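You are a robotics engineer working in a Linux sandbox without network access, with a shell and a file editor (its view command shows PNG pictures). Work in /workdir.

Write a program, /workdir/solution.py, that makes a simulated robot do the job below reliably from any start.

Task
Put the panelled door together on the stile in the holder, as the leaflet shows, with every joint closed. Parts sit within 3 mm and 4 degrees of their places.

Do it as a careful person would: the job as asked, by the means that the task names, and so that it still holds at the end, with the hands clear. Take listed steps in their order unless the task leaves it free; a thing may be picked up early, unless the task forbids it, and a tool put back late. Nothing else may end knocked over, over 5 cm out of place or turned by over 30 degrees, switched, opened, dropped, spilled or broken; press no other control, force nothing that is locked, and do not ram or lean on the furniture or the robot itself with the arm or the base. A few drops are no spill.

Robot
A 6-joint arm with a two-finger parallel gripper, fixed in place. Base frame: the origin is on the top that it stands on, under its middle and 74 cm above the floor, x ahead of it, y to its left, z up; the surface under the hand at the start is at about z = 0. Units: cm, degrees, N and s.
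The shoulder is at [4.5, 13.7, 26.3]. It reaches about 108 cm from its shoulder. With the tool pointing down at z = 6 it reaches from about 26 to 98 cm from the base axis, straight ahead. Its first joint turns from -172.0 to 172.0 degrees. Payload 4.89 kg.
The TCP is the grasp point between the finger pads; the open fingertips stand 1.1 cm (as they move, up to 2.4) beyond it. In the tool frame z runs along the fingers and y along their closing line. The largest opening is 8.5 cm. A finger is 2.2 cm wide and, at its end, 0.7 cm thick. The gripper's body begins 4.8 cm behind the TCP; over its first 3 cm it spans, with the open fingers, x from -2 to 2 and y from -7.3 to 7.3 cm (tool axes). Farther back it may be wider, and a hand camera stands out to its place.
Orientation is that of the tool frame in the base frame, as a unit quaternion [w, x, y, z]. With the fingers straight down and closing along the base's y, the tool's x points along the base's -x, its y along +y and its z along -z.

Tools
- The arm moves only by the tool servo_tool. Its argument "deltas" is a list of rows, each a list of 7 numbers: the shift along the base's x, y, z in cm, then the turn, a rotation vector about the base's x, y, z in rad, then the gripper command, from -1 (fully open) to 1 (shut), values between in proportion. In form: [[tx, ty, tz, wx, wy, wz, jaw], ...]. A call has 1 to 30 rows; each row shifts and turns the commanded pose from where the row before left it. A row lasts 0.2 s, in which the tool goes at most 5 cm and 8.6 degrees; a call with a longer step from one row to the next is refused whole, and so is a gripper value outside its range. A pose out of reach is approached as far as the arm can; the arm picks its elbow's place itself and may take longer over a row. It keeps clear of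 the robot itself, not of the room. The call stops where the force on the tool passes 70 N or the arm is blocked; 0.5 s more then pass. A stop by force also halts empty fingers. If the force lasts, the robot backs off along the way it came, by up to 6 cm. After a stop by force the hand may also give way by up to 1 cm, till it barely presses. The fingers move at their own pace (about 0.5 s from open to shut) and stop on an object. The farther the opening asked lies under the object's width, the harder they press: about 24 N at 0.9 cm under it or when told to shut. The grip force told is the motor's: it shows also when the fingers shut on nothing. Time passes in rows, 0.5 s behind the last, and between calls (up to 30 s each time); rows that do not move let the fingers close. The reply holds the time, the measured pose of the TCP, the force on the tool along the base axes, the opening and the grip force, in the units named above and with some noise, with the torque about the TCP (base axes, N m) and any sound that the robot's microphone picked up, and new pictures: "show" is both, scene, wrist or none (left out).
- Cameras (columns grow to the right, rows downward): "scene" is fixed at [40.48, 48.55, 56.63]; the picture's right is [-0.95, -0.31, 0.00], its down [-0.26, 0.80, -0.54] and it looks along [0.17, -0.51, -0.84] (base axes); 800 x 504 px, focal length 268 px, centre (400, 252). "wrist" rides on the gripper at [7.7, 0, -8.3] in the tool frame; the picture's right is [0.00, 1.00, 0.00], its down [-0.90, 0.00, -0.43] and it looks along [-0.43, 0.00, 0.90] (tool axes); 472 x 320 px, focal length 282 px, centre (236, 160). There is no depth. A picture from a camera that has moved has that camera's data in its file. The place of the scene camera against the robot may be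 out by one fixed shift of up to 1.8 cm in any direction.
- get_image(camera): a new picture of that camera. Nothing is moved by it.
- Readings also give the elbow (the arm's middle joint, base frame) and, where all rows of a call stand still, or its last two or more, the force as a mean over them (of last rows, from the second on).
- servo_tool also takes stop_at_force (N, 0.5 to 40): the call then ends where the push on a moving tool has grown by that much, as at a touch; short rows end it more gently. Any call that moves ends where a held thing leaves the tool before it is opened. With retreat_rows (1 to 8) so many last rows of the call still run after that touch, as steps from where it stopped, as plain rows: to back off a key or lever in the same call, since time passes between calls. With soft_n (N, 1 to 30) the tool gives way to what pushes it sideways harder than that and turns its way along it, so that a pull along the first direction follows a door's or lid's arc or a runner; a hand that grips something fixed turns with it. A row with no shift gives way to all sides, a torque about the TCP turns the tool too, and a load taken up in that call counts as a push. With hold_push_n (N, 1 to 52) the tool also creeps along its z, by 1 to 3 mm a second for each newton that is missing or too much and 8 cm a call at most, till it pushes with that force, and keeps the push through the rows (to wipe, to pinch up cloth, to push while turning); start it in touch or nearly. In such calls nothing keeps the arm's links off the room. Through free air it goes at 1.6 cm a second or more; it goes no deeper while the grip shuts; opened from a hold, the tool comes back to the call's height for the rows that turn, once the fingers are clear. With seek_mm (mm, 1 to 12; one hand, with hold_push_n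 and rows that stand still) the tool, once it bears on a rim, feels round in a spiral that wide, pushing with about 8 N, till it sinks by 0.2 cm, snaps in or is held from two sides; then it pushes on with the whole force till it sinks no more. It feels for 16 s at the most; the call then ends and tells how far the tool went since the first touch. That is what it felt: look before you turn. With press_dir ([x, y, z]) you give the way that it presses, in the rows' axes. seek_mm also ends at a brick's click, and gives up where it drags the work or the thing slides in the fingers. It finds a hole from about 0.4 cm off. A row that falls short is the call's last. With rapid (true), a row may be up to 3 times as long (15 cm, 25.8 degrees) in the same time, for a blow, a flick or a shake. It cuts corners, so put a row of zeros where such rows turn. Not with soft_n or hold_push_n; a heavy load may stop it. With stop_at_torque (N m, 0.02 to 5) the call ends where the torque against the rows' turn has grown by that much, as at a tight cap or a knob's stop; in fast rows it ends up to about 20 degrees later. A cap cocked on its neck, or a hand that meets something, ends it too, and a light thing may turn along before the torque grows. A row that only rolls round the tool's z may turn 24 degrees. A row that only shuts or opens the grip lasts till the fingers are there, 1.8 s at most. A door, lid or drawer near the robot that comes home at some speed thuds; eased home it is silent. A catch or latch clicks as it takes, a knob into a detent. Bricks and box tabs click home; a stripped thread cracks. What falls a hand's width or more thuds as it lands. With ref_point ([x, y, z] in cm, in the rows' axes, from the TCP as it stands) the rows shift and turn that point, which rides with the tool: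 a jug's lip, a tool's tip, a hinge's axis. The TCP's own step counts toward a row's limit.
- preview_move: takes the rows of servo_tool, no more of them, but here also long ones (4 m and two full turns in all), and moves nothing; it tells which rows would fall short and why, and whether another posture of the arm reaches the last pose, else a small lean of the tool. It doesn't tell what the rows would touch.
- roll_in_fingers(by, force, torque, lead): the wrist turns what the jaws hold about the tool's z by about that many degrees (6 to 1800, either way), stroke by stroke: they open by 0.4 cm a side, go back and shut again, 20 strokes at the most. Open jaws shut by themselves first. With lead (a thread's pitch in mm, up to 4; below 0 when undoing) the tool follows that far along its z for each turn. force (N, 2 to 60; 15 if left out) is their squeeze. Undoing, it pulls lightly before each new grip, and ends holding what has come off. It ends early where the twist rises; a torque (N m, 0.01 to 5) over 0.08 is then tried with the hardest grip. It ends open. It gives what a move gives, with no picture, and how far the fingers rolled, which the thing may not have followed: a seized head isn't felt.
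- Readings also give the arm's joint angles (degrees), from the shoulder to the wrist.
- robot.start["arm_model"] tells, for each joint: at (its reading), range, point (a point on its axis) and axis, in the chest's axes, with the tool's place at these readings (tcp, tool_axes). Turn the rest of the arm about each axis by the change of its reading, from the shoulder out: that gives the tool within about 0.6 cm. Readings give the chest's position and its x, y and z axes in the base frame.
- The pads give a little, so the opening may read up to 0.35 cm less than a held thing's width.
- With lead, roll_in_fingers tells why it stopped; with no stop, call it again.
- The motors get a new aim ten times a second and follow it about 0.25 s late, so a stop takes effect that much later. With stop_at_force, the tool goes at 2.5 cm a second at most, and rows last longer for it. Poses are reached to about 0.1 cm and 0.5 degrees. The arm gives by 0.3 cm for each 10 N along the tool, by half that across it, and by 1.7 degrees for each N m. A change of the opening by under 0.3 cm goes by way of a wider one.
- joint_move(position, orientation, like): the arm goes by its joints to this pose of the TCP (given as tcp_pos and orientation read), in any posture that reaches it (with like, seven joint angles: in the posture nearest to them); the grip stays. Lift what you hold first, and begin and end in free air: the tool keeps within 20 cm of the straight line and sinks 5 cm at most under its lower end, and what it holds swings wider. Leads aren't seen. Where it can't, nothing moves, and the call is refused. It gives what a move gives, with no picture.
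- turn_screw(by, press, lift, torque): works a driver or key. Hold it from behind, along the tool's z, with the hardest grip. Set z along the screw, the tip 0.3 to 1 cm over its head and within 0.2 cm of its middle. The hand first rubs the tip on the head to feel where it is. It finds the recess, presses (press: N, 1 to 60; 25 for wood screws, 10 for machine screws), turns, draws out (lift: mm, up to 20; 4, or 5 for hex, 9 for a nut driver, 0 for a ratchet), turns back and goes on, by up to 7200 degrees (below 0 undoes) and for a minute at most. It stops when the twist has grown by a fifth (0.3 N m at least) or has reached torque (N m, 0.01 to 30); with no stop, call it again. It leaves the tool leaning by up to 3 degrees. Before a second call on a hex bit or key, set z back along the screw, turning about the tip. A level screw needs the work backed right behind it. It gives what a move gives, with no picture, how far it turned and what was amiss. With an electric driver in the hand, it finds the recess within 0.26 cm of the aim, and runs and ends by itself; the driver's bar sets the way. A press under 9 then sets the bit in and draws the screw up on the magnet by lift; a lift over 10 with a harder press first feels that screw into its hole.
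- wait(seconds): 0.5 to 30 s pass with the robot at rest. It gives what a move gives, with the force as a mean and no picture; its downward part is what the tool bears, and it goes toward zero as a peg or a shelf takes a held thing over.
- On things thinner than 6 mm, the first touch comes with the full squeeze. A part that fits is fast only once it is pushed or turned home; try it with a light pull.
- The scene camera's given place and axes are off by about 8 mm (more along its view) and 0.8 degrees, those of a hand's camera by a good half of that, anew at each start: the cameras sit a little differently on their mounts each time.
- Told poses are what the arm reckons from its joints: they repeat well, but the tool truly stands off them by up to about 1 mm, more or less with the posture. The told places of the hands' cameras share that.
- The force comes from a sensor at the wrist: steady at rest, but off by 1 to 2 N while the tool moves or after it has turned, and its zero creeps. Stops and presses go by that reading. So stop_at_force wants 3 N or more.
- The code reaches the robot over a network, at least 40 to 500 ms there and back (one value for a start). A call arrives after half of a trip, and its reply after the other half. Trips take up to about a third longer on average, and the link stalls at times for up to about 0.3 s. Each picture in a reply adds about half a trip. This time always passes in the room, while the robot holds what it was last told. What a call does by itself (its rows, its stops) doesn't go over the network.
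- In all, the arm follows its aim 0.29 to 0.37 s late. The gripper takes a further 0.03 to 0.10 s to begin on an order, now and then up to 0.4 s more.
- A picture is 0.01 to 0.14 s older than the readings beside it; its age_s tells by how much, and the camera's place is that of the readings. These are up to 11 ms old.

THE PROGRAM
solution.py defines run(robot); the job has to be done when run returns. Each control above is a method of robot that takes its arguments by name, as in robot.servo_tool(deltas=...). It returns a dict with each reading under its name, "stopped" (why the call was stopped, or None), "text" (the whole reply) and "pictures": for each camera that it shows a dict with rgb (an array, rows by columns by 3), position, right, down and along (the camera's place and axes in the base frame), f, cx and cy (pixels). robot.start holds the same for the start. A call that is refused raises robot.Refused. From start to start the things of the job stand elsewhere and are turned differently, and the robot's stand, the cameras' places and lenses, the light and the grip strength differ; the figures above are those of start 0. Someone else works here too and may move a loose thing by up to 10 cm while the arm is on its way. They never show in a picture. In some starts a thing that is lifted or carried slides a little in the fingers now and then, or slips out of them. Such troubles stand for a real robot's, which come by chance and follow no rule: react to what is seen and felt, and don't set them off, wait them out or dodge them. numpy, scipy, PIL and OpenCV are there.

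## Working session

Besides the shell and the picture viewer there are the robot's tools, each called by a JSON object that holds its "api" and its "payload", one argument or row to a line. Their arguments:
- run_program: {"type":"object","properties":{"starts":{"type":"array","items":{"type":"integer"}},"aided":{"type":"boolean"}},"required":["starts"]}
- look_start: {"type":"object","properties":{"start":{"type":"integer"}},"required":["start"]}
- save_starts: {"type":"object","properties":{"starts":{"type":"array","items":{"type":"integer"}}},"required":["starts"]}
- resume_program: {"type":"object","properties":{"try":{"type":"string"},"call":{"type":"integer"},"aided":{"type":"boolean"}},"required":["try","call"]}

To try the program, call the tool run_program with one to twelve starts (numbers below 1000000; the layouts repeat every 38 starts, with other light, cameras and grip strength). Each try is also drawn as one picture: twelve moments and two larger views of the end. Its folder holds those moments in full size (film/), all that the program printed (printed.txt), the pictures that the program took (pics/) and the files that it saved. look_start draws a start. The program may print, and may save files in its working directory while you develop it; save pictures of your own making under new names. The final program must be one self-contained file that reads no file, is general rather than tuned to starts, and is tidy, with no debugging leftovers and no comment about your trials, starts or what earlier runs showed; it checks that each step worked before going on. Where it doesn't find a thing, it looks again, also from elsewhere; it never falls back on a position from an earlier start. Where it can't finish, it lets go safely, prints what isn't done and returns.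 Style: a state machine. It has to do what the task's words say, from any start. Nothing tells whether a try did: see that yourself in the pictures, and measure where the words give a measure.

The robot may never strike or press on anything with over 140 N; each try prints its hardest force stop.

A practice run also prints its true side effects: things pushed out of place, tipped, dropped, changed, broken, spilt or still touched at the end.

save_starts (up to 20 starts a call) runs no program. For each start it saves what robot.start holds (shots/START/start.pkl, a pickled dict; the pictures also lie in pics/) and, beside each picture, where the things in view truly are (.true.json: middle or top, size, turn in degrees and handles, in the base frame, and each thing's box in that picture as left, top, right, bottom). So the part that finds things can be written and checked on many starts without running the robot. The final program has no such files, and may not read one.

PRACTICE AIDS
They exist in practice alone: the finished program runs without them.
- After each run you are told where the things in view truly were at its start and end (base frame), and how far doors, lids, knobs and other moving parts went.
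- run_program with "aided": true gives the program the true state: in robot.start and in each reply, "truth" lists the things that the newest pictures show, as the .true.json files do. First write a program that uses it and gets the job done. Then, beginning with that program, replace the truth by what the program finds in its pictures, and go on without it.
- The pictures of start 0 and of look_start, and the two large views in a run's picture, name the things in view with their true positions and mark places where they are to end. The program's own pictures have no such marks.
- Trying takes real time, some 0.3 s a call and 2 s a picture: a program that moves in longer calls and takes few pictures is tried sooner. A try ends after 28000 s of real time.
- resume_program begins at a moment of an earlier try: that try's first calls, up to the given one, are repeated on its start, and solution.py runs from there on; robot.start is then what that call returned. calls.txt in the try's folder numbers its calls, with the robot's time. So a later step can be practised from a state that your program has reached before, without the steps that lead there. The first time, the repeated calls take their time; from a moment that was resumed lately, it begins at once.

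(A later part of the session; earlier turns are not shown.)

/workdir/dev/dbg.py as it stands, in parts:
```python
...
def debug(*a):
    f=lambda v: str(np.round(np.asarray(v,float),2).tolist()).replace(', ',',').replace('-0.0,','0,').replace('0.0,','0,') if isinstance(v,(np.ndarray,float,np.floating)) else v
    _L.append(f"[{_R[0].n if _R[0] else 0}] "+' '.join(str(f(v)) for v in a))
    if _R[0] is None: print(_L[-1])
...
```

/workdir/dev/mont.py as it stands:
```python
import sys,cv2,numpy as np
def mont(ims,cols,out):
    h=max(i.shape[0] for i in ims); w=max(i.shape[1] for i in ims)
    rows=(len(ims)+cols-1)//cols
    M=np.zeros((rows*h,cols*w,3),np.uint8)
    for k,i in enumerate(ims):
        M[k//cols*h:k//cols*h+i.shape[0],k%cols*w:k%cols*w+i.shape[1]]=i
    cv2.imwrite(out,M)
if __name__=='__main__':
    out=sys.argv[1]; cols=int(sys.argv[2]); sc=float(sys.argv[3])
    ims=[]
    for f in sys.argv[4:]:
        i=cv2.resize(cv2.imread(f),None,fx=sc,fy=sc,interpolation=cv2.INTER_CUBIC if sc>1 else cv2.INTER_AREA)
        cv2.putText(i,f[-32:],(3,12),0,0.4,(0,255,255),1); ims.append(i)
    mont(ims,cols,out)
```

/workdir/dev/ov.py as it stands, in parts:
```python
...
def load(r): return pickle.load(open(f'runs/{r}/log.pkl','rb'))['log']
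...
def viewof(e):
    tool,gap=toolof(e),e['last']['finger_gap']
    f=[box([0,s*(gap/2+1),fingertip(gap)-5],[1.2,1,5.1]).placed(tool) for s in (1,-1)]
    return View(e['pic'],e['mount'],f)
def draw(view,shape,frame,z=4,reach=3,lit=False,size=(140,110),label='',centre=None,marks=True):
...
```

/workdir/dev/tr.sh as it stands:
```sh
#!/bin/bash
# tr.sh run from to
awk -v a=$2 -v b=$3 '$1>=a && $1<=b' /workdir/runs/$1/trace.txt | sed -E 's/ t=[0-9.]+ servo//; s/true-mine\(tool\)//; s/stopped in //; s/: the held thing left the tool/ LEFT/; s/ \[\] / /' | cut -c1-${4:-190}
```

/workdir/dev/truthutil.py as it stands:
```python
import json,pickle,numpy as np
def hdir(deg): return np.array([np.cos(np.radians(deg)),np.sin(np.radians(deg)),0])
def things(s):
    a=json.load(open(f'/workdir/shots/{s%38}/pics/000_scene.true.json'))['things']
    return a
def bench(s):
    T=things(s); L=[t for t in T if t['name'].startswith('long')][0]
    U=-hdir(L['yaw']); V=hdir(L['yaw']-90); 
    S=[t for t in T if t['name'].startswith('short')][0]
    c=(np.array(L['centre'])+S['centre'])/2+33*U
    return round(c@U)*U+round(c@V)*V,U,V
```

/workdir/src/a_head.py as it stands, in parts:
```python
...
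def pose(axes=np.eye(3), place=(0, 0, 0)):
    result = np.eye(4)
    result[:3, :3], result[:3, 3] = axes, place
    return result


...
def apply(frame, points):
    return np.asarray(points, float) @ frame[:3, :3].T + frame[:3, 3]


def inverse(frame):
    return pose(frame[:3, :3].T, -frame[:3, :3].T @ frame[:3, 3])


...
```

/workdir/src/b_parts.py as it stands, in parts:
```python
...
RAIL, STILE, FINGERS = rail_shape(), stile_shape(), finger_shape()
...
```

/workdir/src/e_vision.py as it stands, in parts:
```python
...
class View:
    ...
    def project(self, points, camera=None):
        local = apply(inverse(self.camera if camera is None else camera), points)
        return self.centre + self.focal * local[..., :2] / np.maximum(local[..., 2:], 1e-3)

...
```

{"api": "run_program", "payload": {
  "starts": [18,20,22,36,23,24,25,26],
  "aided": true
}}

```text
start 18: the program ran to its end; ended at 3951 s after 1466 calls; force stops 0; side effects: none; picture: runs/043_start18/film.png
truly, at the start (base frame, cm): door stile middle [34.2, 8.4, 1.0], turned -136.0 degrees; end rail middle [62.8, 24.5, 1.0], turned -143.0 degrees; end rail middle [77.5, 38.0, 1.0], turned -158.0 degrees; twin-grooved rail middle [63.1, 36.7, 1.0], turned -132.0 degrees; long walnut panel middle [27.2, -21.6, 8.6], turned -135.0 degrees; short walnut panel middle [20.9, -15.2, 8.6], turned -135.0 degrees; door stile middle [44.5, 9.6, 2.0], turned 43.0 degrees
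truly, at the end (base frame, cm): door stile middle [43.8, 21.6, 1.0], turned 46.0 degrees; end rail middle [58.3, 16.0, 11.2], turned -135.0 degrees; end rail middle [36.4, -6.0, 11.2], turned 45.0 degrees; twin-grooved rail middle [44.9, 2.5, 11.2], turned 45.0 degrees; long walnut panel middle [51.6, 9.3, 11.2], turned -135.0 degrees; short walnut panel middle [69.6, -0.7, 5.0], turned -45.0 degrees; door stile middle [47.4, 5.0, 3.2], turned -135.0 degrees
rearrange: the stile slipped out of the fingers
take: the arm does not reach its pose
recover: the arm does not reach its pose
recover: the arm does not reach its pose
recover: the arm does not reach its pose
recover: the arm does not reach its pose
take: the fingers did not close on the stile
join: the rail slipped out of the fingers
take: the held thing left the tool
join: the short panel slipped out of the fingers
feel_for_part: the short panel was not found
feel_for_part: the short panel was not found
feel_for_part: the short panel was not found
feel_for_part: the short panel was not found
feel_for_part: the short panel was not found
feel_for_part: the short panel was not found
feel_for_part: the short panel was not found
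feel_for_part: the short panel was not found
feel_for_part: the short panel was not found
feel_for_part: the short panel was not found
feel_for_part: the arm does not reach its pose
feel_for_part: the arm does not reach its pose
feel_for_part: the arm does not reach its pose
feel_for_part: the arm does not reach its pose
feel_for_part: the arm does not reach its pose
Not done: short panel, closing stile.

start 20: the program ran to its end; ended at 1844 s after 726 calls; force stops 0; side effects: none; picture: runs/043_start20/film.png
truly, at the start (base frame, cm): door stile middle [17.7, 40.0, 1.0], turned -93.0 degrees; end rail middle [32.0, 62.4, 1.0], turned -83.0 degrees; end rail middle [33.8, 81.9, 1.0], turned -119.0 degrees; twin-grooved rail middle [24.8, 71.1, 1.0], turned -91.0 degrees; long walnut panel middle [34.5, 4.0, 8.6], turned -90.0 degrees; short walnut panel middle [25.5, 4.0, 8.6], turned -90.0 degrees; door stile middle [44.1, 27.5, 2.0], turned -77.0 degrees
truly, at the end (base frame, cm): door stile middle [17.7, 40.0, 1.0], turned -93.0 degrees; end rail middle [30.0, 21.5, 11.2], turned 90.0 degrees; end rail middle [30.0, 52.5, 11.2], turned -90.0 degrees; twin-grooved rail middle [30.0, 33.5, 11.2], turned 90.0 degrees; long walnut panel middle [30.0, 43.1, 11.2], turned -90.0 degrees; short walnut panel middle [55.9, 39.4, 0.7], turned -80.0 degrees; door stile middle [30.0, 37.0, 3.2], turned -90.0 degrees; leaflet middle [54.0, 73.3, 13.3], turned -88.0 degrees
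take: the stile slipped out of the fingers
take: the rail slipped out of the fingers
join: the short panel slipped out of the fingers
scoop: stopped in row 3: the held thing left the tool; the commanded pose is now the measured one
scoop: stopped in row 3: the held thing left the tool; the commanded pose is now the measured one
Not done: short panel, closing stile.

start 22: the program ran to its end; ended at 1405 s after 571 calls; force stops 0; side effects: none; picture: runs/043_start22/film.png
truly, at the start (base frame, cm): door stile middle [44.3, -16.6, 1.0], turned -170.0 degrees; end rail middle [71.6, -30.5, 1.0], turned 165.0 degrees; end rail middle [87.3, -19.9, 1.0], turned 175.0 degrees; twin-grooved rail middle [80.6, -26.5, 1.0], turned -178.0 degrees; long walnut panel middle [14.0, -34.5, 8.6], turned 180.0 degrees; short walnut panel middle [14.0, -25.5, 8.6], turned 180.0 degrees; door stile middle [34.8, -43.5, 2.0], turned -7.0 degrees
truly, at the end (base frame, cm): door stile middle [44.3, -16.6, 1.0], turned -170.0 degrees; end rail middle [71.6, -30.5, 1.0], turned 165.0 degrees; end rail middle [81.6, -32.4, 1.0], turned 175.0 degrees; twin-grooved rail middle [43.5, -30.0, 11.2], turned -180.0 degrees; long walnut panel middle [14.0, -34.5, 8.6], turned 180.0 degrees; short walnut panel middle [14.0, -25.5, 8.6], turned 180.0 degrees; door stile middle [47.0, -30.0, 3.2], turned -180.0 degrees; leaflet middle [78.2, -50.9, 13.3], turned 177.0 degrees
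join: the stile slipped out of the fingers
upend: stopped in row 4: the force on the tool changed by as much as was asked; the commanded pose now lies on the row's line, as far along as the tool got
take: the arm does not reach its pose
take: the arm does not reach its pose
take: the arm does not reach its pose
join: the rail slipped out of the fingers
take: the arm does not reach its pose
take: the arm does not reach its pose
take: the arm does not reach its pose
take: the arm does not reach its pose
take: the arm does not reach its pose
take: the arm does not reach its pose
take: the arm does not reach its pose
take: the arm does not reach its pose
take: the arm does not reach its pose
take: the arm does not reach its pose
take: the arm does not reach its pose
take: the arm does not reach its pose
Not done: end rail by the short panel, end rail by the long panel, long panel, short panel, closing stile.

start 36: the program ran to its end; ended at 1900 s after 739 calls; force stops 0; side effects: none; picture: runs/043_start36/film.png
truly, at the start (base frame, cm): door stile middle [37.1, -8.1, 1.0], turned -35.0 degrees; end rail middle [21.0, 25.9, 1.0], turned -36.0 degrees; end rail middle [8.5, 38.6, 1.0], turned -23.0 degrees; twin-grooved rail middle [12.6, 28.7, 1.0], turned -52.0 degrees; long walnut panel middle [64.0, -15.2, 8.6], turned -45.0 degrees; short walnut panel middle [57.6, -21.6, 8.6], turned -45.0 degrees; door stile middle [37.5, 4.9, 3.2], turned -45.0 degrees; leaflet middle [38.4, 40.2, 13.3], turned -43.0 degrees
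truly, at the end (base frame, cm): door stile middle [37.1, -8.1, 1.0], turned -35.0 degrees; end rail middle [26.5, 15.9, 11.2], turned -45.0 degrees; end rail middle [48.4, -6.1, 11.2], turned 135.0 degrees; twin-grooved rail middle [40.0, 2.4, 11.2], turned -45.0 degrees; long walnut panel middle [33.2, 9.2, 11.2], turned -45.0 degrees; short walnut panel middle [51.1, -26.7, 1.8], turned -46.0 degrees; door stile middle [37.5, 4.9, 3.2], turned -45.0 degrees
join: the rail slipped out of the fingers
join: the short panel slipped out of the fingers
scoop: the fingers did not close on the short panel
scoop: the fingers did not close on the short panel
scoop: the fingers did not close on the short panel
scoop: the fingers did not close on the short panel
scoop: the arm does not reach its pose
scoop: the arm does not reach its pose
scoop: the arm does not reach its pose
scoop: the arm does not reach its pose
scoop: the arm does not reach its pose
scoop: the arm does not reach its pose
scoop: the arm does not reach its pose
scoop: the arm does not reach its pose
scoop: the arm does not reach its pose
scoop: the arm does not reach its pose
scoop: the arm does not reach its pose
Not done: short panel, closing stile.

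start 23: the program ran to its end; ended at 2735 s after 1131 calls; force stops 0; side effects: door rail mid was dropped, not set down; door panel short was dropped, not set down; picture: runs/043_start23/film.png
truly, at the start (base frame, cm): door stile middle [42.8, -17.7, 1.0], turned -168.0 degrees; end rail middle [71.1, -25.7, 1.0], turned -164.0 degrees; end rail middle [92.0, -30.6, 1.0], turned 174.0 degrees; twin-grooved rail middle [79.1, -22.0, 1.0], turned 178.0 degrees; long walnut panel middle [14.0, -34.5, 8.6], turned -180.0 degrees; short walnut panel middle [14.0, -25.5, 8.6], turned -180.0 degrees; door stile middle [47.0, -30.0, 3.2], turned -180.0 degrees; leaflet middle [65.4, -51.5, 13.3], turned 171.0 degrees
truly, at the end (base frame, cm): door stile middle [42.7, -17.6, 1.0], turned -168.0 degrees; end rail middle [31.4, -30.2, 11.2], turned 0.0 degrees; end rail middle [62.5, -30.0, 11.2], turned -180.0 degrees; twin-grooved rail middle [43.5, -30.0, 11.2], turned 180.0 degrees; long walnut panel middle [53.0, -30.0, 11.2], turned -180.0 degrees; short walnut panel middle [37.4, -26.3, 5.8], turned 166.0 degrees; door stile middle [47.0, -30.0, 3.2], turned -180.0 degrees
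join: the rail slipped out of the fingers
take: the rail slipped out of the fingers
join: the short panel slipped out of the fingers
feel_for_part: the short panel was not found
feel_for_part: the short panel was not found
feel_for_part: the short panel was not found
feel_for_part: the short panel was not found
feel_for_part: the short panel was not found
feel_for_part: the short panel was not found
feel_for_part: the short panel was not found
feel_for_part: the short panel was not found
feel_for_part: the short panel was not found
feel_for_part: the short panel was not found
feel_for_part: the arm does not reach its pose
rearrange: the arm cannot get at the short panel
feel_for_part: the arm does not reach its pose
feel_for_part: the arm does not reach its pose
feel_for_part: the arm does not reach its pose
Not done: short panel, closing stile.

start 24: the program ran to its end; ended at 1939 s after 698 calls; force stops 0; side effects: none; picture: runs/043_start24/film.png
truly, at the start (base frame, cm): door stile middle [18.4, 40.0, 1.0], turned -73.0 degrees; end rail middle [28.3, 71.9, 1.0], turned -80.0 degrees; end rail middle [26.7, 92.1, 1.0], turned -66.0 degrees; twin-grooved rail middle [23.8, 81.2, 1.0], turned -92.0 degrees; long walnut panel middle [34.5, 14.0, 8.6], turned -90.0 degrees; short walnut panel middle [25.5, 14.0, 8.6], turned -90.0 degrees; door stile middle [39.5, 43.5, 2.0], turned 76.0 degrees
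truly, at the end (base frame, cm): door stile middle [25.9, 41.7, 7.7], turned -70.0 degrees; end rail middle [28.3, 71.9, 1.0], turned -80.0 degrees; end rail middle [26.7, 92.1, 1.0], turned -66.0 degrees; twin-grooved rail middle [23.8, 81.2, 1.0], turned -92.0 degrees; long walnut panel middle [34.5, 14.0, 8.6], turned -90.0 degrees; short walnut panel middle [25.5, 14.0, 8.6], turned -90.0 degrees; door stile middle [35.0, 45.2, 5.0], turned -23.0 degrees; leaflet middle [49.0, 84.6, 13.3], turned -91.0 degrees
join: the stile slipped out of the fingers
press: the arm does not reach its pose
press: the arm does not reach its pose
press: stopped in row 11: the force on the tool changed by as much as was asked; the commanded pose now lies on the row's line, as far along as the tool got
press: stopped in row 11: the force on the tool changed by as much as was asked; the commanded pose now lies on the row's line, as far along as the tool got
press: stopped in row 11: the force on the tool changed by as much as was asked; the commanded pose now lies on the row's line, as far along as the tool got
press: stopped in row 11: the force on the tool changed by as much as was asked; the commanded pose now lies on the row's line, as far along as the tool got
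press: stopped in row 11: the force on the tool changed by as much as was asked; the commanded pose now lies on the row's line, as far along as the tool got
press: stopped in row 11: the force on the tool changed by as much as was asked; the commanded pose now lies on the row's line, as far along as the tool got
press: stopped in row 11: the force on the tool changed by as much as was asked; the commanded pose now lies on the row's line, as far along as the tool got
press: stopped in row 11: the force on the tool changed by as much as was asked; the commanded pose now lies on the row's line, as far along as the tool got
press: stopped in row 11: the force on the tool changed by as much as was asked; the commanded pose now lies on the row's line, as far along as the tool got
press: stopped in row 11: the force on the tool changed by as much as was asked; the commanded pose now lies on the row's line, as far along as the tool got
press: stopped in row 11: the force on the tool changed by as much as was asked; the commanded pose now lies on the row's line, as far along as the tool got
press: stopped in row 11: the force on the tool changed by as much as was asked; the commanded pose now lies on the row's line, as far along as the tool got
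press: stopped in row 11: the force on the tool changed by as much as was asked; the commanded pose now lies on the row's line, as far along as the tool got
press: stopped in row 11: the force on the tool changed by as much as was asked; the commanded pose now lies on the row's line, as far along as the tool got
Not done: first stile, middle rail, end rail by the short panel, end rail by the long panel, long panel, short panel, closing stile.

start 25: the program ran to its end; ended at 4602 s after 1785 calls; force stops 0; side effects: none; picture: runs/043_start25/film.png
truly, at the start (base frame, cm): door stile middle [38.9, 21.6, 1.0], turned -120.0 degrees; end rail middle [67.2, 28.1, 1.0], turned -134.0 degrees; end rail middle [80.7, 40.3, 1.0], turned -111.0 degrees; twin-grooved rail middle [70.4, 37.5, 1.0], turned -136.0 degrees; long walnut panel middle [27.2, -14.5, 8.6], turned -135.0 degrees; short walnut panel middle [20.9, -8.1, 8.6], turned -135.0 degrees; door stile middle [55.2, 8.3, 2.0], turned -144.0 degrees; leaflet middle [83.8, 12.1, 13.3], turned -138.0 degrees
truly, at the end (base frame, cm): door stile middle [52.2, -17.6, 1.0], turned -168.0 degrees; end rail middle [36.4, 1.1, 11.2], turned 45.0 degrees; end rail middle [58.5, 23.2, 11.3], turned -135.0 degrees; twin-grooved rail middle [53.2, 17.9, 11.0], turned 45.0 degrees; long walnut panel middle [43.1, 7.7, 11.2], turned -135.0 degrees; short walnut panel middle [21.7, -8.0, 3.5], turned -92.0 degrees; door stile middle [47.4, 12.1, 3.2], turned 45.0 degrees
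join: the stile slipped out of the fingers
take: the fingers did not close on the stile
take: the rail slipped out of the fingers
join: the rail slipped out of the fingers
take: the long panel slipped out of the fingers
join: the short panel does not find its way in
join: the short panel does not find its way in
join: the short panel does not find its way in
rearrange: the arm cannot get at the short panel
feel_for_part: the short panel was not found
rearrange: the arm cannot get at the short panel
rearrange: the arm cannot get at the short panel
rearrange: the arm cannot get at the short panel
rearrange: the arm cannot get at the short panel
feel_for_part: the short panel was not found
rearrange: the arm cannot get at the short panel
rearrange: the arm cannot get at the short panel
feel_for_part: the short panel was not found
feel_for_part: the short panel was not found
feel_for_part: the short panel was not found
rearrange: the arm cannot get at the short panel
Not done: short panel, closing stile.

start 26: the program ran to its end; ended at 3088 s after 1147 calls; force stops 0; side effects: none; picture: runs/043_start26/film.png
truly, at the start (base frame, cm): door stile middle [34.9, 15.6, 1.0], turned -124.0 degrees; end rail middle [63.6, 33.2, 1.0], turned -128.0 degrees; end rail middle [69.4, 46.2, 1.0], turned -132.0 degrees; twin-grooved rail middle [69.3, 37.0, 1.0], turned -136.0 degrees; long walnut panel middle [27.2, -14.5, 8.6], turned -135.0 degrees; short walnut panel middle [20.9, -8.1, 8.6], turned -135.0 degrees; door stile middle [47.4, 12.0, 3.2], turned -135.0 degrees; leaflet middle [84.3, 19.4, 13.3], turned -133.0 degrees
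truly, at the end (base frame, cm): door stile middle [34.9, 15.6, 1.0], turned -124.0 degrees; end rail middle [58.3, 23.0, 11.2], turned -135.0 degrees; end rail middle [36.4, 1.1, 11.2], turned 45.0 degrees; twin-grooved rail middle [44.9, 9.5, 11.2], turned 45.0 degrees; long walnut panel middle [51.5, 16.2, 11.2], turned -135.0 degrees; short walnut panel middle [67.6, -6.0, 0.7], turned -126.0 degrees; door stile middle [47.3, 12.0, 3.2], turned -135.0 degrees
take: the fingers did not close on the rail
join: the rail slipped out of the fingers
join: the short panel slipped out of the fingers
feel_for_part: the short panel was not found
feel_for_part: the short panel was not found
feel_for_part: the short panel was not found
feel_for_part: the short panel was not found
feel_for_part: the short panel was not found
feel_for_part: the short panel was not found
feel_for_part: the short panel was not found
feel_for_part: the short panel was not found
feel_for_part: the short panel was not found
feel_for_part: the short panel was not found
feel_for_part: the arm does not reach its pose
feel_for_part: the arm does not reach its pose
feel_for_part: the arm does not reach its pose
feel_for_part: the arm does not reach its pose
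feel_for_part: the arm does not reach its pose
Not done: short panel, closing stile.
```

```bash
cd /workdir; cat > dev/where.py <<'EOF'
exec(open('dev/ov.py').read())
# where.py out name run:callmax ...
ims=[]
for a in sys.argv[2:]:
    r,n,name=a.split(':'); C=[]
    for e in load(r):
        if e['cam']=='wrist' and int(n)-32<e['n']<=int(n):
            for t in e['truth']:
                if name in t['name']:
                    v=viewof(e); C.append((np.linalg.norm(v.project(np.array(t['centre']))-[236,130]),e['n'],v,t))
    C.sort(key=lambda c:c[0]); print(a,len(C),C and (C[0][3]['centre'],C[0][3]['tilt'],apply(inverse(e['holder']),C[0][3]['centre']).round(1)))
    for _,n,v,t in C[:2]: ims.append(draw(v,RAIL,pose(place=t['centre']),z=1.5,size=(200,150),label=f'{r[-2:]} #{n}',marks=False))
mont(ims,4,sys.argv[1])
EOF
python3 dev/where.py view/a.png 043_start18:1460:short 043_start20:726:short 043_start36:739:short 043_start23:1120:short 043_start25:1780:short 043_start26:1140:short 043_start24:690:stile
```

```text
043_start18:1460:short 15 ([69.6, -0.7, 5.0], 90, array([ 11.9, -19.8,   5. ]))
043_start20:726:short 9 ([55.6, 43.5, 0.7], 90, array([  6.5, -25.7,   0.7]))
043_start36:739:short 8 ([51.1, -26.7, 1.8], 103, array([-31.9,  12.7,   1.9]))
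043_start23:1120:short 16 ([37.4, -26.3, 5.8], 32, array([-9.8,  3.7,  5.9]))
043_start25:1780:short 13 ([21.7, -8.0, 3.5], 90, array([-32.4,   3.9,   3.5]))
043_start26:1140:short 16 ([67.6, -6.0, 0.7], 90, array([  1.6, -27.1,   0.7]))
043_start24:690:stile 26 ([35.0, 45.2, 5.0], 0, array([-1.8, -5. ,  5. ]))
```

View /workdir/view/a.png

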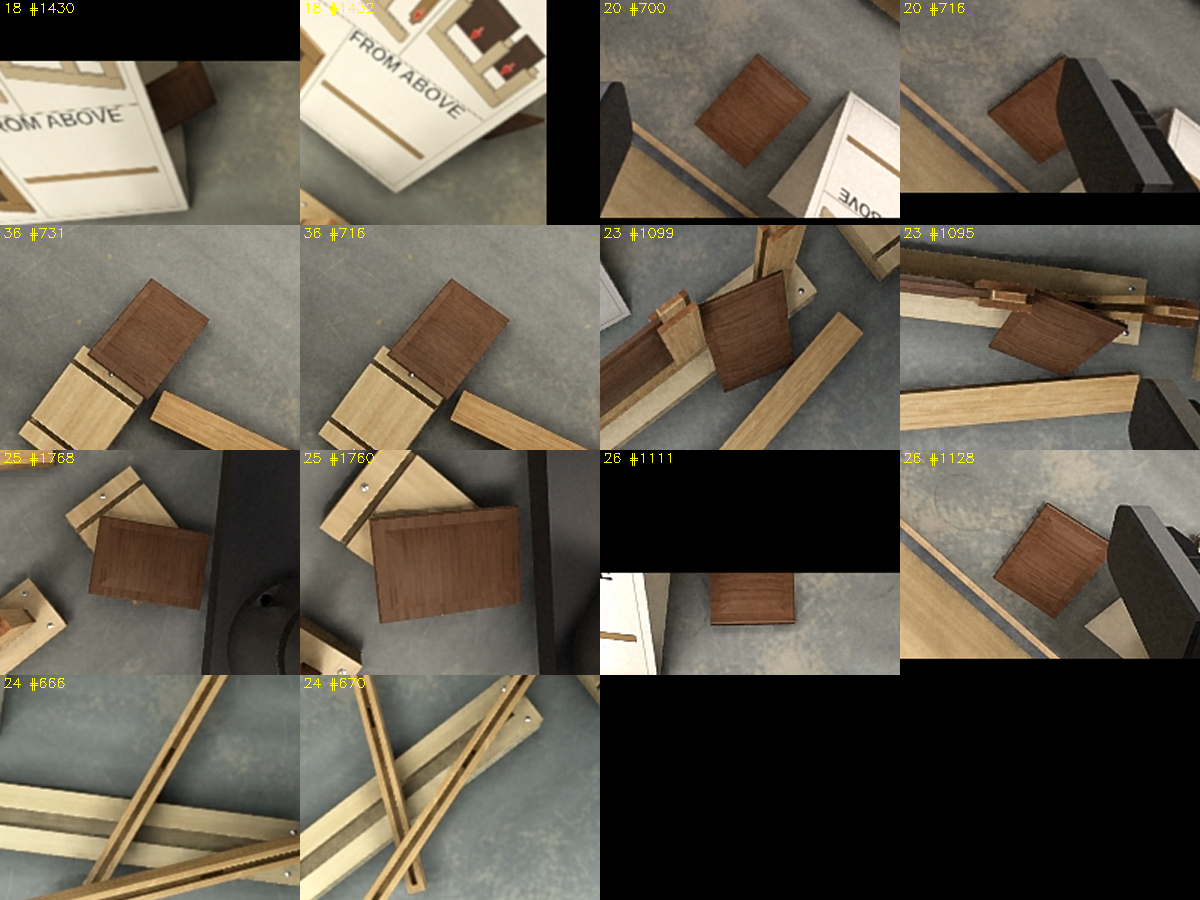

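```bash
cd /workdir && cat > dev/d.sh <<'EOF'
#!/bin/bash
# d.sh run from to [regex-out]
awk -F'[][]' -v a=$2 -v b=$3 '$2>=a && $2<=b' /workdir/runs/$1/debug.txt | grep -vE "${4:-agree|\]   g 0|leaning .* 0\.[0-5]|\] panel|\] groove}" | cut -c1-${5:-150}
EOF
chmod +x dev/d.sh; dev/d.sh 040_start18 367 518 | grep -E "==|fallen" | tr '\n' ' ' | cut -c1-700; echo; grep -E "TROUBLE|== (take|rearr|upend)|EVENT" runs/043_start22/debug.txt | cut -c1-100 | head -22; grep -c "out of reach" runs/043_start*/trace.txt
```

```text
[367] == recover long panel [369] == survey long panel [386] fallen long panel 2 1.0 [44.26,-20.41,0.53] [0.02,1.0,0.0] [386] == choose long panel [394] == scoop long panel [400] == survey long panel [417] fallen long panel 2 1.0 [43.75,-15.2,0.2] [0,1.0,0.01] [417] == choose long panel [425] == scoop long panel [441] == join long panel [506] == press long panel [513] == accept long panel [513] == choose long panel [518] == take short panel 8.33 -1.0 1.0 [0,0,-1.0] 

[34] == take first stile 0.77 1.0 1.0 [0,0,-1.0]
[46] EVENT injected drop at [-5.2,-5.64,15.64] 0.0
[47] TROUBLE the stile slipped out of the fingers
[81] == upend first stile
[89] TROUBLE stopped in row 4: the force on the tool changed by as much as was asked; the commanded 
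[120] == rearrange first stile
[154] == take first stile 0.49 1.0 1.0 [0,0,-1.0]
[236] == take middle rail 1.25 1.0 1.0 [0,0.71,-0.71]
[279] == take end rail by the short panel 5.61 1.0 1.0 [0,-0.5,-0.87]
[283] TROUBLE the arm does not reach its pose
[295] == take end rail by the short panel 6.06 1.0 1.0 [0,-0.5,-0.87]
[298] TROUBLE the arm does not reach its pose
[310] == take end rail by the short panel 7.11 1.0 1.0 [0,-0.5,-0.87]
[313] TROUBLE the arm does not reach its pose
[325] == take end rail by the short panel 7.13 1.0 1.0 [0,0.71,-0.71]
[336] EVENT injected drop at [33.75,1.48,16.42] 0.0
[337] TROUBLE the rail slipped out of the fingers
[354] == take end rail by the short panel 5.85 1.0 1.0 [0,-0.5,-0.87]
[358] TROUBLE the arm does not reach its pose
[373] == take end rail by the short panel 7.35 1.0 1.0 [0,-0.5,-0.87]
[377] TROUBLE the arm does not reach its pose
[392] == take end rail by the short panel 8.61 1.0 1.0 [0,-0.5,-0.87]
runs/043_start18/trace.txt:7
runs/043_start20/trace.txt:0
runs/043_start22/trace.txt:10
runs/043_start23/trace.txt:0
runs/043_start24/trace.txt:0
runs/043_start25/trace.txt:0
runs/043_start26/trace.txt:0
runs/043_start36/trace.txt:0
```

```bash
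cd /workdir && dev/d.sh 043_start18 0 330 "agree|\]   g |leaning .* 0\.[0-5]|\] panel|\] groove|look at|choose|survey|hold|mortise|parts" | head -32; grep "out of reach" runs/043_start18/trace.txt | sed -E 's/F=.*M=\[[^]]*\]//; s/out of reach,approached as far as the arm can//' | cut -c1-220 | head -3;  dev/d.sh 043_start22 47 150 "agree|\]   g |leaning .* 0\.[0-5]|\] panel|\] groove|choose|survey|hold" 250 | sed -E "s/\('(rail|long panel|short panel)[^)]*\)//g"; dev/tr.sh 043_start22 86 89
```

```text
[16] calibrated 7 [47.26,4.96,-0.02] 0.98 0.52 [-0.26,0.5,-0.34,0,0,-0.0]
[18] leaflet [82.86,12.98,13.23] 0.67
[34] == rearrange first stile
[43] gripped 2.01
[45] EVENT injected drop at [8.07,12.04,13.32] 0.0
[46] TROUBLE the stile slipped out of the fingers
[46] == recover first stile
[75] leaning stile 5 0.99 [44.84,18.89,3.22] [-0.08,0.99,0.07]
[75] leaning stile 5 0.79 [34.05,8.42,0.97] [0,1.0,0.03]
[75] == rearrange first stile
[83] gripped 4.0
[119] leaning stile 5 1.0 [34.06,8.42,0.96] [0,1.0,0.02]
[119] leaning stile 4 1.0 [42.98,39.34,0.78] [0,1.0,-0.03]
[119] leaning stile 4 1.0 [42.94,39.39,0.56] [0,1.0,-0.08]
[132] == upend first stile
[141] gripped 4.0
[152] == take first stile 1.58 1.0 1.0 [-0.71,0,-0.71]
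[157] TROUBLE the arm does not reach its pose
[157] == recover first stile
[159] TROUBLE the arm does not reach its pose
[159] == recover first stile
[161] TROUBLE the arm does not reach its pose
[161] == recover first stile
[163] TROUBLE the arm does not reach its pose
[163] == recover first stile
[165] TROUBLE the arm does not reach its pose
[165] == recover first stile
[194] leaning stile 4 1.0 [42.98,39.33,0.88] [0,1.0,-0.03]
[196] == upend first stile
[205] gripped 4.0
[214] == take first stile 7.96 -1.0 1.0 [-0.71,0,-0.71]
[217] EVENT ['heard: thud']
155 t=432.7 servo 11 [] p=[31.72,6.53,18.54]  g=3.04/0.1 [": row 10 (row 10: the arm would meet the robot's body; short by 1.0 cm and 1.0 degrees)"] 
156 t=433.9 servo 2 [] p=[31.57,6.51,18.54]  g=3.04/0.1 [": row 1 (row 1: the arm would meet the robot's body; short by 0.8 cm and 2.0 degrees)"] 
157 t=435.1 servo 2 [] p=[31.6,6.51,18.54]  g=3.04/0.0 [": row 1 (row 1: the arm would meet the robot's body; short by 0.7 cm and 1.0 degrees)"] 
[47] TROUBLE the stile slipped out of the fingers
[47] == recover first stile
[77] leaning stile 5 1.0 [44.21,-16.55,0.88] [0,1.0,0.01]
[77] leaning stile 5 0.62 [56.75,-31.33,2.93] [-0.2,0.97,-0.13]
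[77] parts      ('stile', [44.2, -16.5, 0.9])
[79] look at stile 1.0 [-0.11,0.01,0,0,0,0.11]
[79] mortise 0.62 [-0.98,-0.17,-0.0]
[81] look at stile 1.0 [0.08,-0.06,0,0,0,-0.13]
[81] == upend first stile
[84] look at stile 1.0 [0,-0.06,0,0,0,0.04]
[89] TROUBLE stopped in row 4: the force on the tool changed by as much as was asked; the commanded pose now lies on the row's line, as far along as the tool got
[89] == recover first stile
[120] leaning stile 5 1.0 [44.21,-16.54,0.88] [0,1.0,0.0]
[120] leaning stile 5 1.0 [44.21,-16.54,0.88] [0,1.0,0.0]
[120] leaning stile 5 0.93 [40.26,-38.91,4.23] [0.13,0.02,0.99]
[120] parts      ('stile', [44.2, -16.6, 0.9]) ('stile', [40.3, -38.9, 4.2])
[120] == rearrange first stile
[128] gripped 1.99
[150] parts   ('stile', [28.0, -49.2, 1.9])    ('stile', [44.2, -16.6, 0.9])
86 5 p=[43.34,-16.67,5.32] F=[0.8,3.6,5.4] M=[-0.18,0.13,0.05] g=4.96/0.0  
87 2 p=[43.27,-16.66,5.16] F=[2.6,7.9,11.1] M=[-0.63,0.25,0.12] g=4.88/0.0  
88 2 p=[43.28,-16.74,5.02] F=[2.0,9.3,11.9] M=[-0.69,0.25,0.02] g=4.85/0.0  
89 9 [6] p=[43.26,-16.64,4.87] F=[-0.8,-0.5,4.7] M=[-0.26,0.01,-0.02] g=5.07/1.3 ['row 4: force'] 
```

```bash
cd /workdir && dev/d.sh 043_start22 18 34 "rail [01]|panel [01ls]" 300;  dev/d.sh 043_start22 47 77 "rail|panel" | head -20; dev/d.sh 043_start18 85 119 "rail|panel|leaning" | head -20
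```

```text
[18] leaflet [78.23,-49.71,13.14] 0.7
[18] == survey 
[30] agree stile 0.99
[30] agree stile 1.0
[30] parts ('stile', [34.8, -43.4, 1.9]) ('rail', [71.5, -30.4, 0.9]) ('rail', [80.5, -26.4, 0.9]) ('rail', [87.2, -19.8, 0.9]) ('stile', [44.2, -16.5, 0.9]) ('long panel', [13.9, -34.4, 8.4]) ('short panel', [13.9, -25.4, 8.4])
[30] == choose 
[32] look at stile 1.0 [-0.1,-0.02,0,0,0,0.01]
[32] groove [34.68,-43.47,1.89] 25 1.2
[32] mortise -1.53 [-0.99,0.13,0.0]
[34] look at stile 1.0 [0.03,0.01,0,0,0,0.01]
[34] == take first stile 0.77 1.0 1.0 [0,0,-1.0]
[47] TROUBLE the stile slipped out of the fingers
[47] == recover first stile
[49] == survey first stile
[62] agree stile 0.99
[64] agree stile 0.99
[67] agree stile 0.99
[69] agree stile 1.0
[71] agree stile 1.0
[73] agree stile 0.99
[75] agree stile 0.99
[77] agree stile 0.99
[77] leaning stile 5 1.0 [44.21,-16.55,0.88] [0,1.0,0.01]
[77] leaning stile 5 0.2 [56.09,-28.08,0.98] [0.07,-0.11,0.99]
[77] leaning stile 5 0.3 [58.3,-32.58,1.6] [0.02,-0.34,0.94]
[77] leaning stile 5 0.17 [59.92,-27.92,0.97] [-0.07,-0.02,1.0]
[77] leaning stile 6 0.14 [47.24,-27.74,1.54] [0.04,-0.06,1.0]
[77] leaning stile 5 0.58 [56.52,-27.48,0.09] [0.1,0.84,-0.53]
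[77] leaning stile 5 0.62 [56.75,-31.33,2.93] [-0.2,0.97,-0.13]
[77] leaning stile 6 0.23 [44.51,-32.66,1.46] [0.04,-0.23,0.97]
[77] leaning stile 3 0.17 [32.95,8.44,5.05] [-0.04,0.35,0.93]
[92] == survey first stile
[105] agree stile 1.0
[107] agree stile 1.0
[109] agree stile 1.0
[111] agree stile 1.0
[113] agree stile 1.0
[115] agree stile 1.0
[117] agree stile 1.0
[119] agree stile 0.99
[119] == choose first stile
```

```bash
cd /workdir && dev/d.sh 043_start20 380 726 "agree|\]   g |leaning|\] panel|\] groove|choose|survey|hold|parts|== scoop|== recover|EVENT \[" | awk '/backstop/{n++; if(n>2) next} !/backstop/{n=0} 1' | cut -c1-100 | head -40;  dev/d.sh 043_start36 390 739 "agree|\]   g |leaning|\] panel|\] groove|choose|survey|hold|parts|== scoop|== recover|EVENT \[" | awk '/backstop/{n++; if(n>2) next} !/backstop/{n=0} 1' | cut -c1-100 | head -32
```

```text
[380] felt in 0 off [0.47,-0.03,11.72] [0,2.27,0.11] true [0.42,-0.06,11.78] 2
[389] seat 3 off [0.02,-0.03,0.01] [-0.08,-0.08,0.11] true [0.02,-0.06,0.08] 0
[391] == press long panel
[397] press 0 0.03 0.0
[398] == accept long panel
[403] == take short panel 9.17 -1.0 1.0 [0.26,0,-0.97]
[413] gripped 1.41
[415] == join short panel
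[415] EVENT injected drop at [-20.51,-7.35,20.72] 0.0
[416] TROUBLE the short panel slipped out of the fingers
[436] fallen short panel 2 0.76 [47.86,20.39,-0.23] [0.02,1.0,0.03]
[450] fallen short panel 3 0.72 [45.28,22.71,0.04] [-0.01,1.0,-0.01]
[474] fallen short panel 2 1.0 [46.51,27.1,0.4] [-0.09,1.0,0.0]
[499] fallen short panel 2 1.0 [50.52,29.04,0.02] [-0.02,1.0,-0.01]
[523] fallen short panel 2 1.0 [48.06,32.2,0.6] [-0.08,1.0,0.04]
[528] TROUBLE stopped in row 3: the held thing left the tool; the commanded pose is now the measured
[538] fallen short panel 2 0.92 [45.01,31.8,1.01] [-0.15,0.99,-0.02]
[562] fallen short panel 2 1.0 [45.75,28.46,0.17] [0.08,1.0,-0.03]
[576] fallen short panel 2 0.76 [45.27,30.16,-0.07] [-0.09,0.99,-0.07]
[590] fallen short panel 2 0.98 [44.86,34.11,0.55] [0.22,0.98,-0.0]
[604] fallen short panel 2 0.85 [47.02,37.89,0.54] [-0.06,1.0,-0.02]
[618] fallen short panel 2 0.84 [45.97,34.51,-0.46] [0.13,0.99,0.04]
[642] fallen short panel 2 1.0 [49.08,38.17,0.11] [0.07,1.0,-0.01]
[667] fallen short panel 2 1.0 [52.63,39.93,-0.09] [-0.02,1.0,0.03]
[692] fallen short panel 2 0.9 [56.19,39.12,0.08] [0,1.0,-0.01]
[716] fallen short panel 2 0.81 [55.98,43.63,-0.03] [0.04,1.0,-0.01]
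[721] TROUBLE stopped in row 3: the held thing left the tool; the commanded pose is now the measured
[721] == withdraw short panel
[393] press 0 0.09 0.0
[394] == accept long panel
[399] == take short panel 0.58 1.0 1.0 [0,0,-1.0]
[407] gripped 1.41
[409] == join short panel
[409] EVENT injected drop at [-28.17,2.64,29.9] 0.0
[410] TROUBLE the short panel slipped out of the fingers
[429] fallen short panel 3 0.57 [50.65,-27.8,0.3] [0.04,0.91,-0.41]
[429] backstop [50.3,-29.05,0.63] 1.3
[443] gripped 0.0
[443] TROUBLE the fingers did not close on the short panel
[462] fallen short panel 3 0.55 [50.7,-27.86,0.03] [0.02,0.9,-0.43]
[462] backstop [50.3,-29.05,0.63] 1.28
[476] gripped 0.0
[476] TROUBLE the fingers did not close on the short panel
[495] fallen short panel 3 0.55 [50.63,-27.72,0.51] [0.05,0.91,-0.41]
[495] backstop [50.3,-29.05,0.63] 1.4
[509] gripped 0.0
[509] TROUBLE the fingers did not close on the short panel
[528] fallen short panel 3 0.54 [50.83,-27.79,0.05] [-0.07,0.92,-0.38]
[528] backstop [50.3,-29.05,0.63] 1.37
[542] gripped 0.0
[542] TROUBLE the fingers did not close on the short panel
[561] fallen short panel 3 0.54 [50.69,-27.54,0.96] [0.05,0.91,-0.41]
[563] fallen short panel 3 0.54 [50.69,-27.54,0.96] [0.05,0.91,-0.41]
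[565] fallen short panel 3 0.54 [50.69,-27.54,0.96] [0.05,0.91,-0.41]
[565] fallen short panel 2 0.64 [5.7,69.46,-0.24] [0.15,0.72,0.67]
[567] fallen short panel 3 0.54 [50.69,-27.54,0.96] [0.05,0.91,-0.41]
[567] fallen short panel 2 0.64 [5.7,69.46,-0.24] [0.15,0.72,0.67]
[569] fallen short panel 4 0.55 [50.78,-27.81,0.05] [0.02,0.92,-0.4]
[569] fallen short panel 2 0.64 [5.7,69.46,-0.24] [0.15,0.72,0.67]
[569] backstop [50.3,-29.05,0.63] 1.35
```

```bash
cd /workdir && dev/tr.sh 043_start20 437 442 130; dev/tr.sh 043_start20 451 456 130; dev/tr.sh 043_start20 475 480 130; dev/tr.sh 043_start20 500 505 130; dev/tr.sh 040_start18 395 400 130; python3 - <<'EOF'
import pickle,numpy as np
last=None
for e in pickle.load(open('/workdir/runs/043_start20/log.pkl','rb'))['log']:
    for t in e['truth']:
        if 'short' in t['name'] and 416<e['n']<530 and t['centre']!=last: last=t['centre']; print(e['n'],last,t['yaw'])
EOF
```

```text
437 4 p=[28.71,13.84,44.08] F=[-0.2,-7.8,-7.1] M=[0.58,0.43,-0.38] g=7.52/0.1  
438 16 p=[47.97,20.32,7.91] F=[0.2,-9.4,-9.1] M=[1.28,0.16,0.03] g=7.49/0.1  
439 30 [3] p=[48.03,20.32,2.85] F=[-0.1,0.2,0.7] M=[-0.02,-0.01,-0.02] g=7.52/0.2 ['row 29: force'] 
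440 16 [6,[0,0,-1]] p=[44.59,23.16,2.76] F=[2.3,-0.3,3.7] M=[-0.03,-0.19,-0.05] g=7.6/2.3  
441 5 p=[44.43,23.16,8.53] F=[-0.4,0.5,-0.5] M=[-0.06,-0.07,-0.02] g=7.52/0.0  
442 4 p=[44.43,23.17,8.53] F=[-0.5,0.1,-0.2] M=[-0.02,-0.08,-0.02] g=8.47/0.3  
451 4 p=[28.84,13.76,43.85] F=[-0.4,1.4,1.8] M=[-0.02,-0.16,0.07] g=7.52/0.0  
452 16 p=[45.42,22.62,7.63] F=[-0.1,-0.1,0.7] M=[0.02,0.01,0.0] g=7.49/0.0  
453 30 [3] p=[45.55,22.66,2.83] F=[-0.5,0.2,1.0] M=[-0.04,-0.01,0.0] g=7.52/0.2 ['row 28: force'] 
454 17 [6,[0,0,-1]] p=[46.86,27.06,2.79] F=[-0.9,-3.1,5.9] M=[-0.11,0.15,0.06] g=7.6/2.6  
455 4 p=[46.82,27.18,8.55] F=[-0.4,0.5,-0.9] M=[-0.05,-0.1,-0.02] g=7.52/0.1  
456 4 p=[46.83,27.18,8.54] F=[-0.6,0.3,-1.0] M=[-0.04,-0.1,-0.03] g=8.51/0.0  
475 4 p=[32.05,17.84,38.99] F=[0.6,11.4,7.2] M=[-1.35,0.59,-1.14] g=7.52/0.0  
476 30 p=[46.83,24.9,16.34] F=[0.3,2.8,1.9] M=[-0.38,0.01,-0.03] g=7.52/0.1  
477 8 p=[46.8,26.92,7.56] F=[-0.1,1.1,-0.3] M=[-0.15,-0.04,0.0] g=7.52/0.0  
478 30 [3] p=[46.84,26.91,2.86] F=[0.3,-0.4,1.3] M=[0.09,0.06,-0.01] g=7.52/0.2 ['row 28: force'] 
479 15 [6,[0,0,-1]] p=[50.68,28.98,2.8] F=[-2.9,-1.5,5.4] M=[-0.04,0.22,-0.06] g=7.64/3.2  
480 5 p=[50.63,28.98,8.51] F=[0.0,-0.7,-1.5] M=[0.08,0.04,-0.04] g=7.52/0.1  
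500 4 p=[37.03,22.19,40.85] F=[-0.8,1.2,3.5] M=[0.06,-0.1,0.02] g=7.52/0.1  
501 15 p=[50.83,28.91,7.59] F=[-0.1,-0.7,-0.5] M=[0.1,-0.03,-0.02] g=7.52/0.0  
502 30 [3] p=[50.93,28.91,2.82] F=[0.6,-0.2,0.7] M=[-0.02,0.07,0.01] g=7.52/0.4 ['row 28: force'] 
503 14 [6,[0,0,-1]] p=[48.3,31.99,2.73] F=[2.8,-2.2,6.5] M=[-0.04,0.15,0.01] g=7.64/3.3  
504 5 p=[48.17,32.13,8.5] F=[0.4,0.2,0.1] M=[-0.02,0.05,-0.02] g=7.52/0.0  
505 4 p=[48.18,32.13,8.51] F=[0.4,0.6,0.1] M=[-0.07,0.07,-0.03] g=8.51/0.0  
395 4 p=[27.78,-18.62,31.25] F=[-4.4,7.8,1.6] M=[-0.98,-0.85,0.47] g=7.48/0.0  
396 30 p=[43.27,-21.19,10.3] F=[-0.2,0.1,-0.4] M=[-0.03,-0.03,0.0] g=7.48/0.0  
397 5 p=[44.3,-20.56,7.84] F=[0.1,0.1,-0.1] M=[-0.02,0.0,-0.02] g=7.48/0.1  
398 30 [3] p=[44.33,-20.59,2.83] F=[0.4,0.2,1.0] M=[0.0,0.07,0.01] g=7.51/0.7 ['row 29: force'] 
399 22 [6,[0,0,-1]] p=[43.72,-14.39,2.72] F=[0.8,-3.4,5.3] M=[-0.07,-0.24,-0.06] g=7.6/3.7  
400 5 p=[43.58,-14.22,8.49] F=[0.3,0.1,-0.3] M=[0.0,0.06,-0.01] g=7.51/0.1  
422 [47.7, 20.8, 0.7] -66.0
444 [45.3, 22.8, 0.7] -70.0
458 [46.6, 27.2, 0.7] -80.0
483 [50.3, 29.1, 0.7] -70.0
507 [48.0, 32.2, 0.7] -84.0
```

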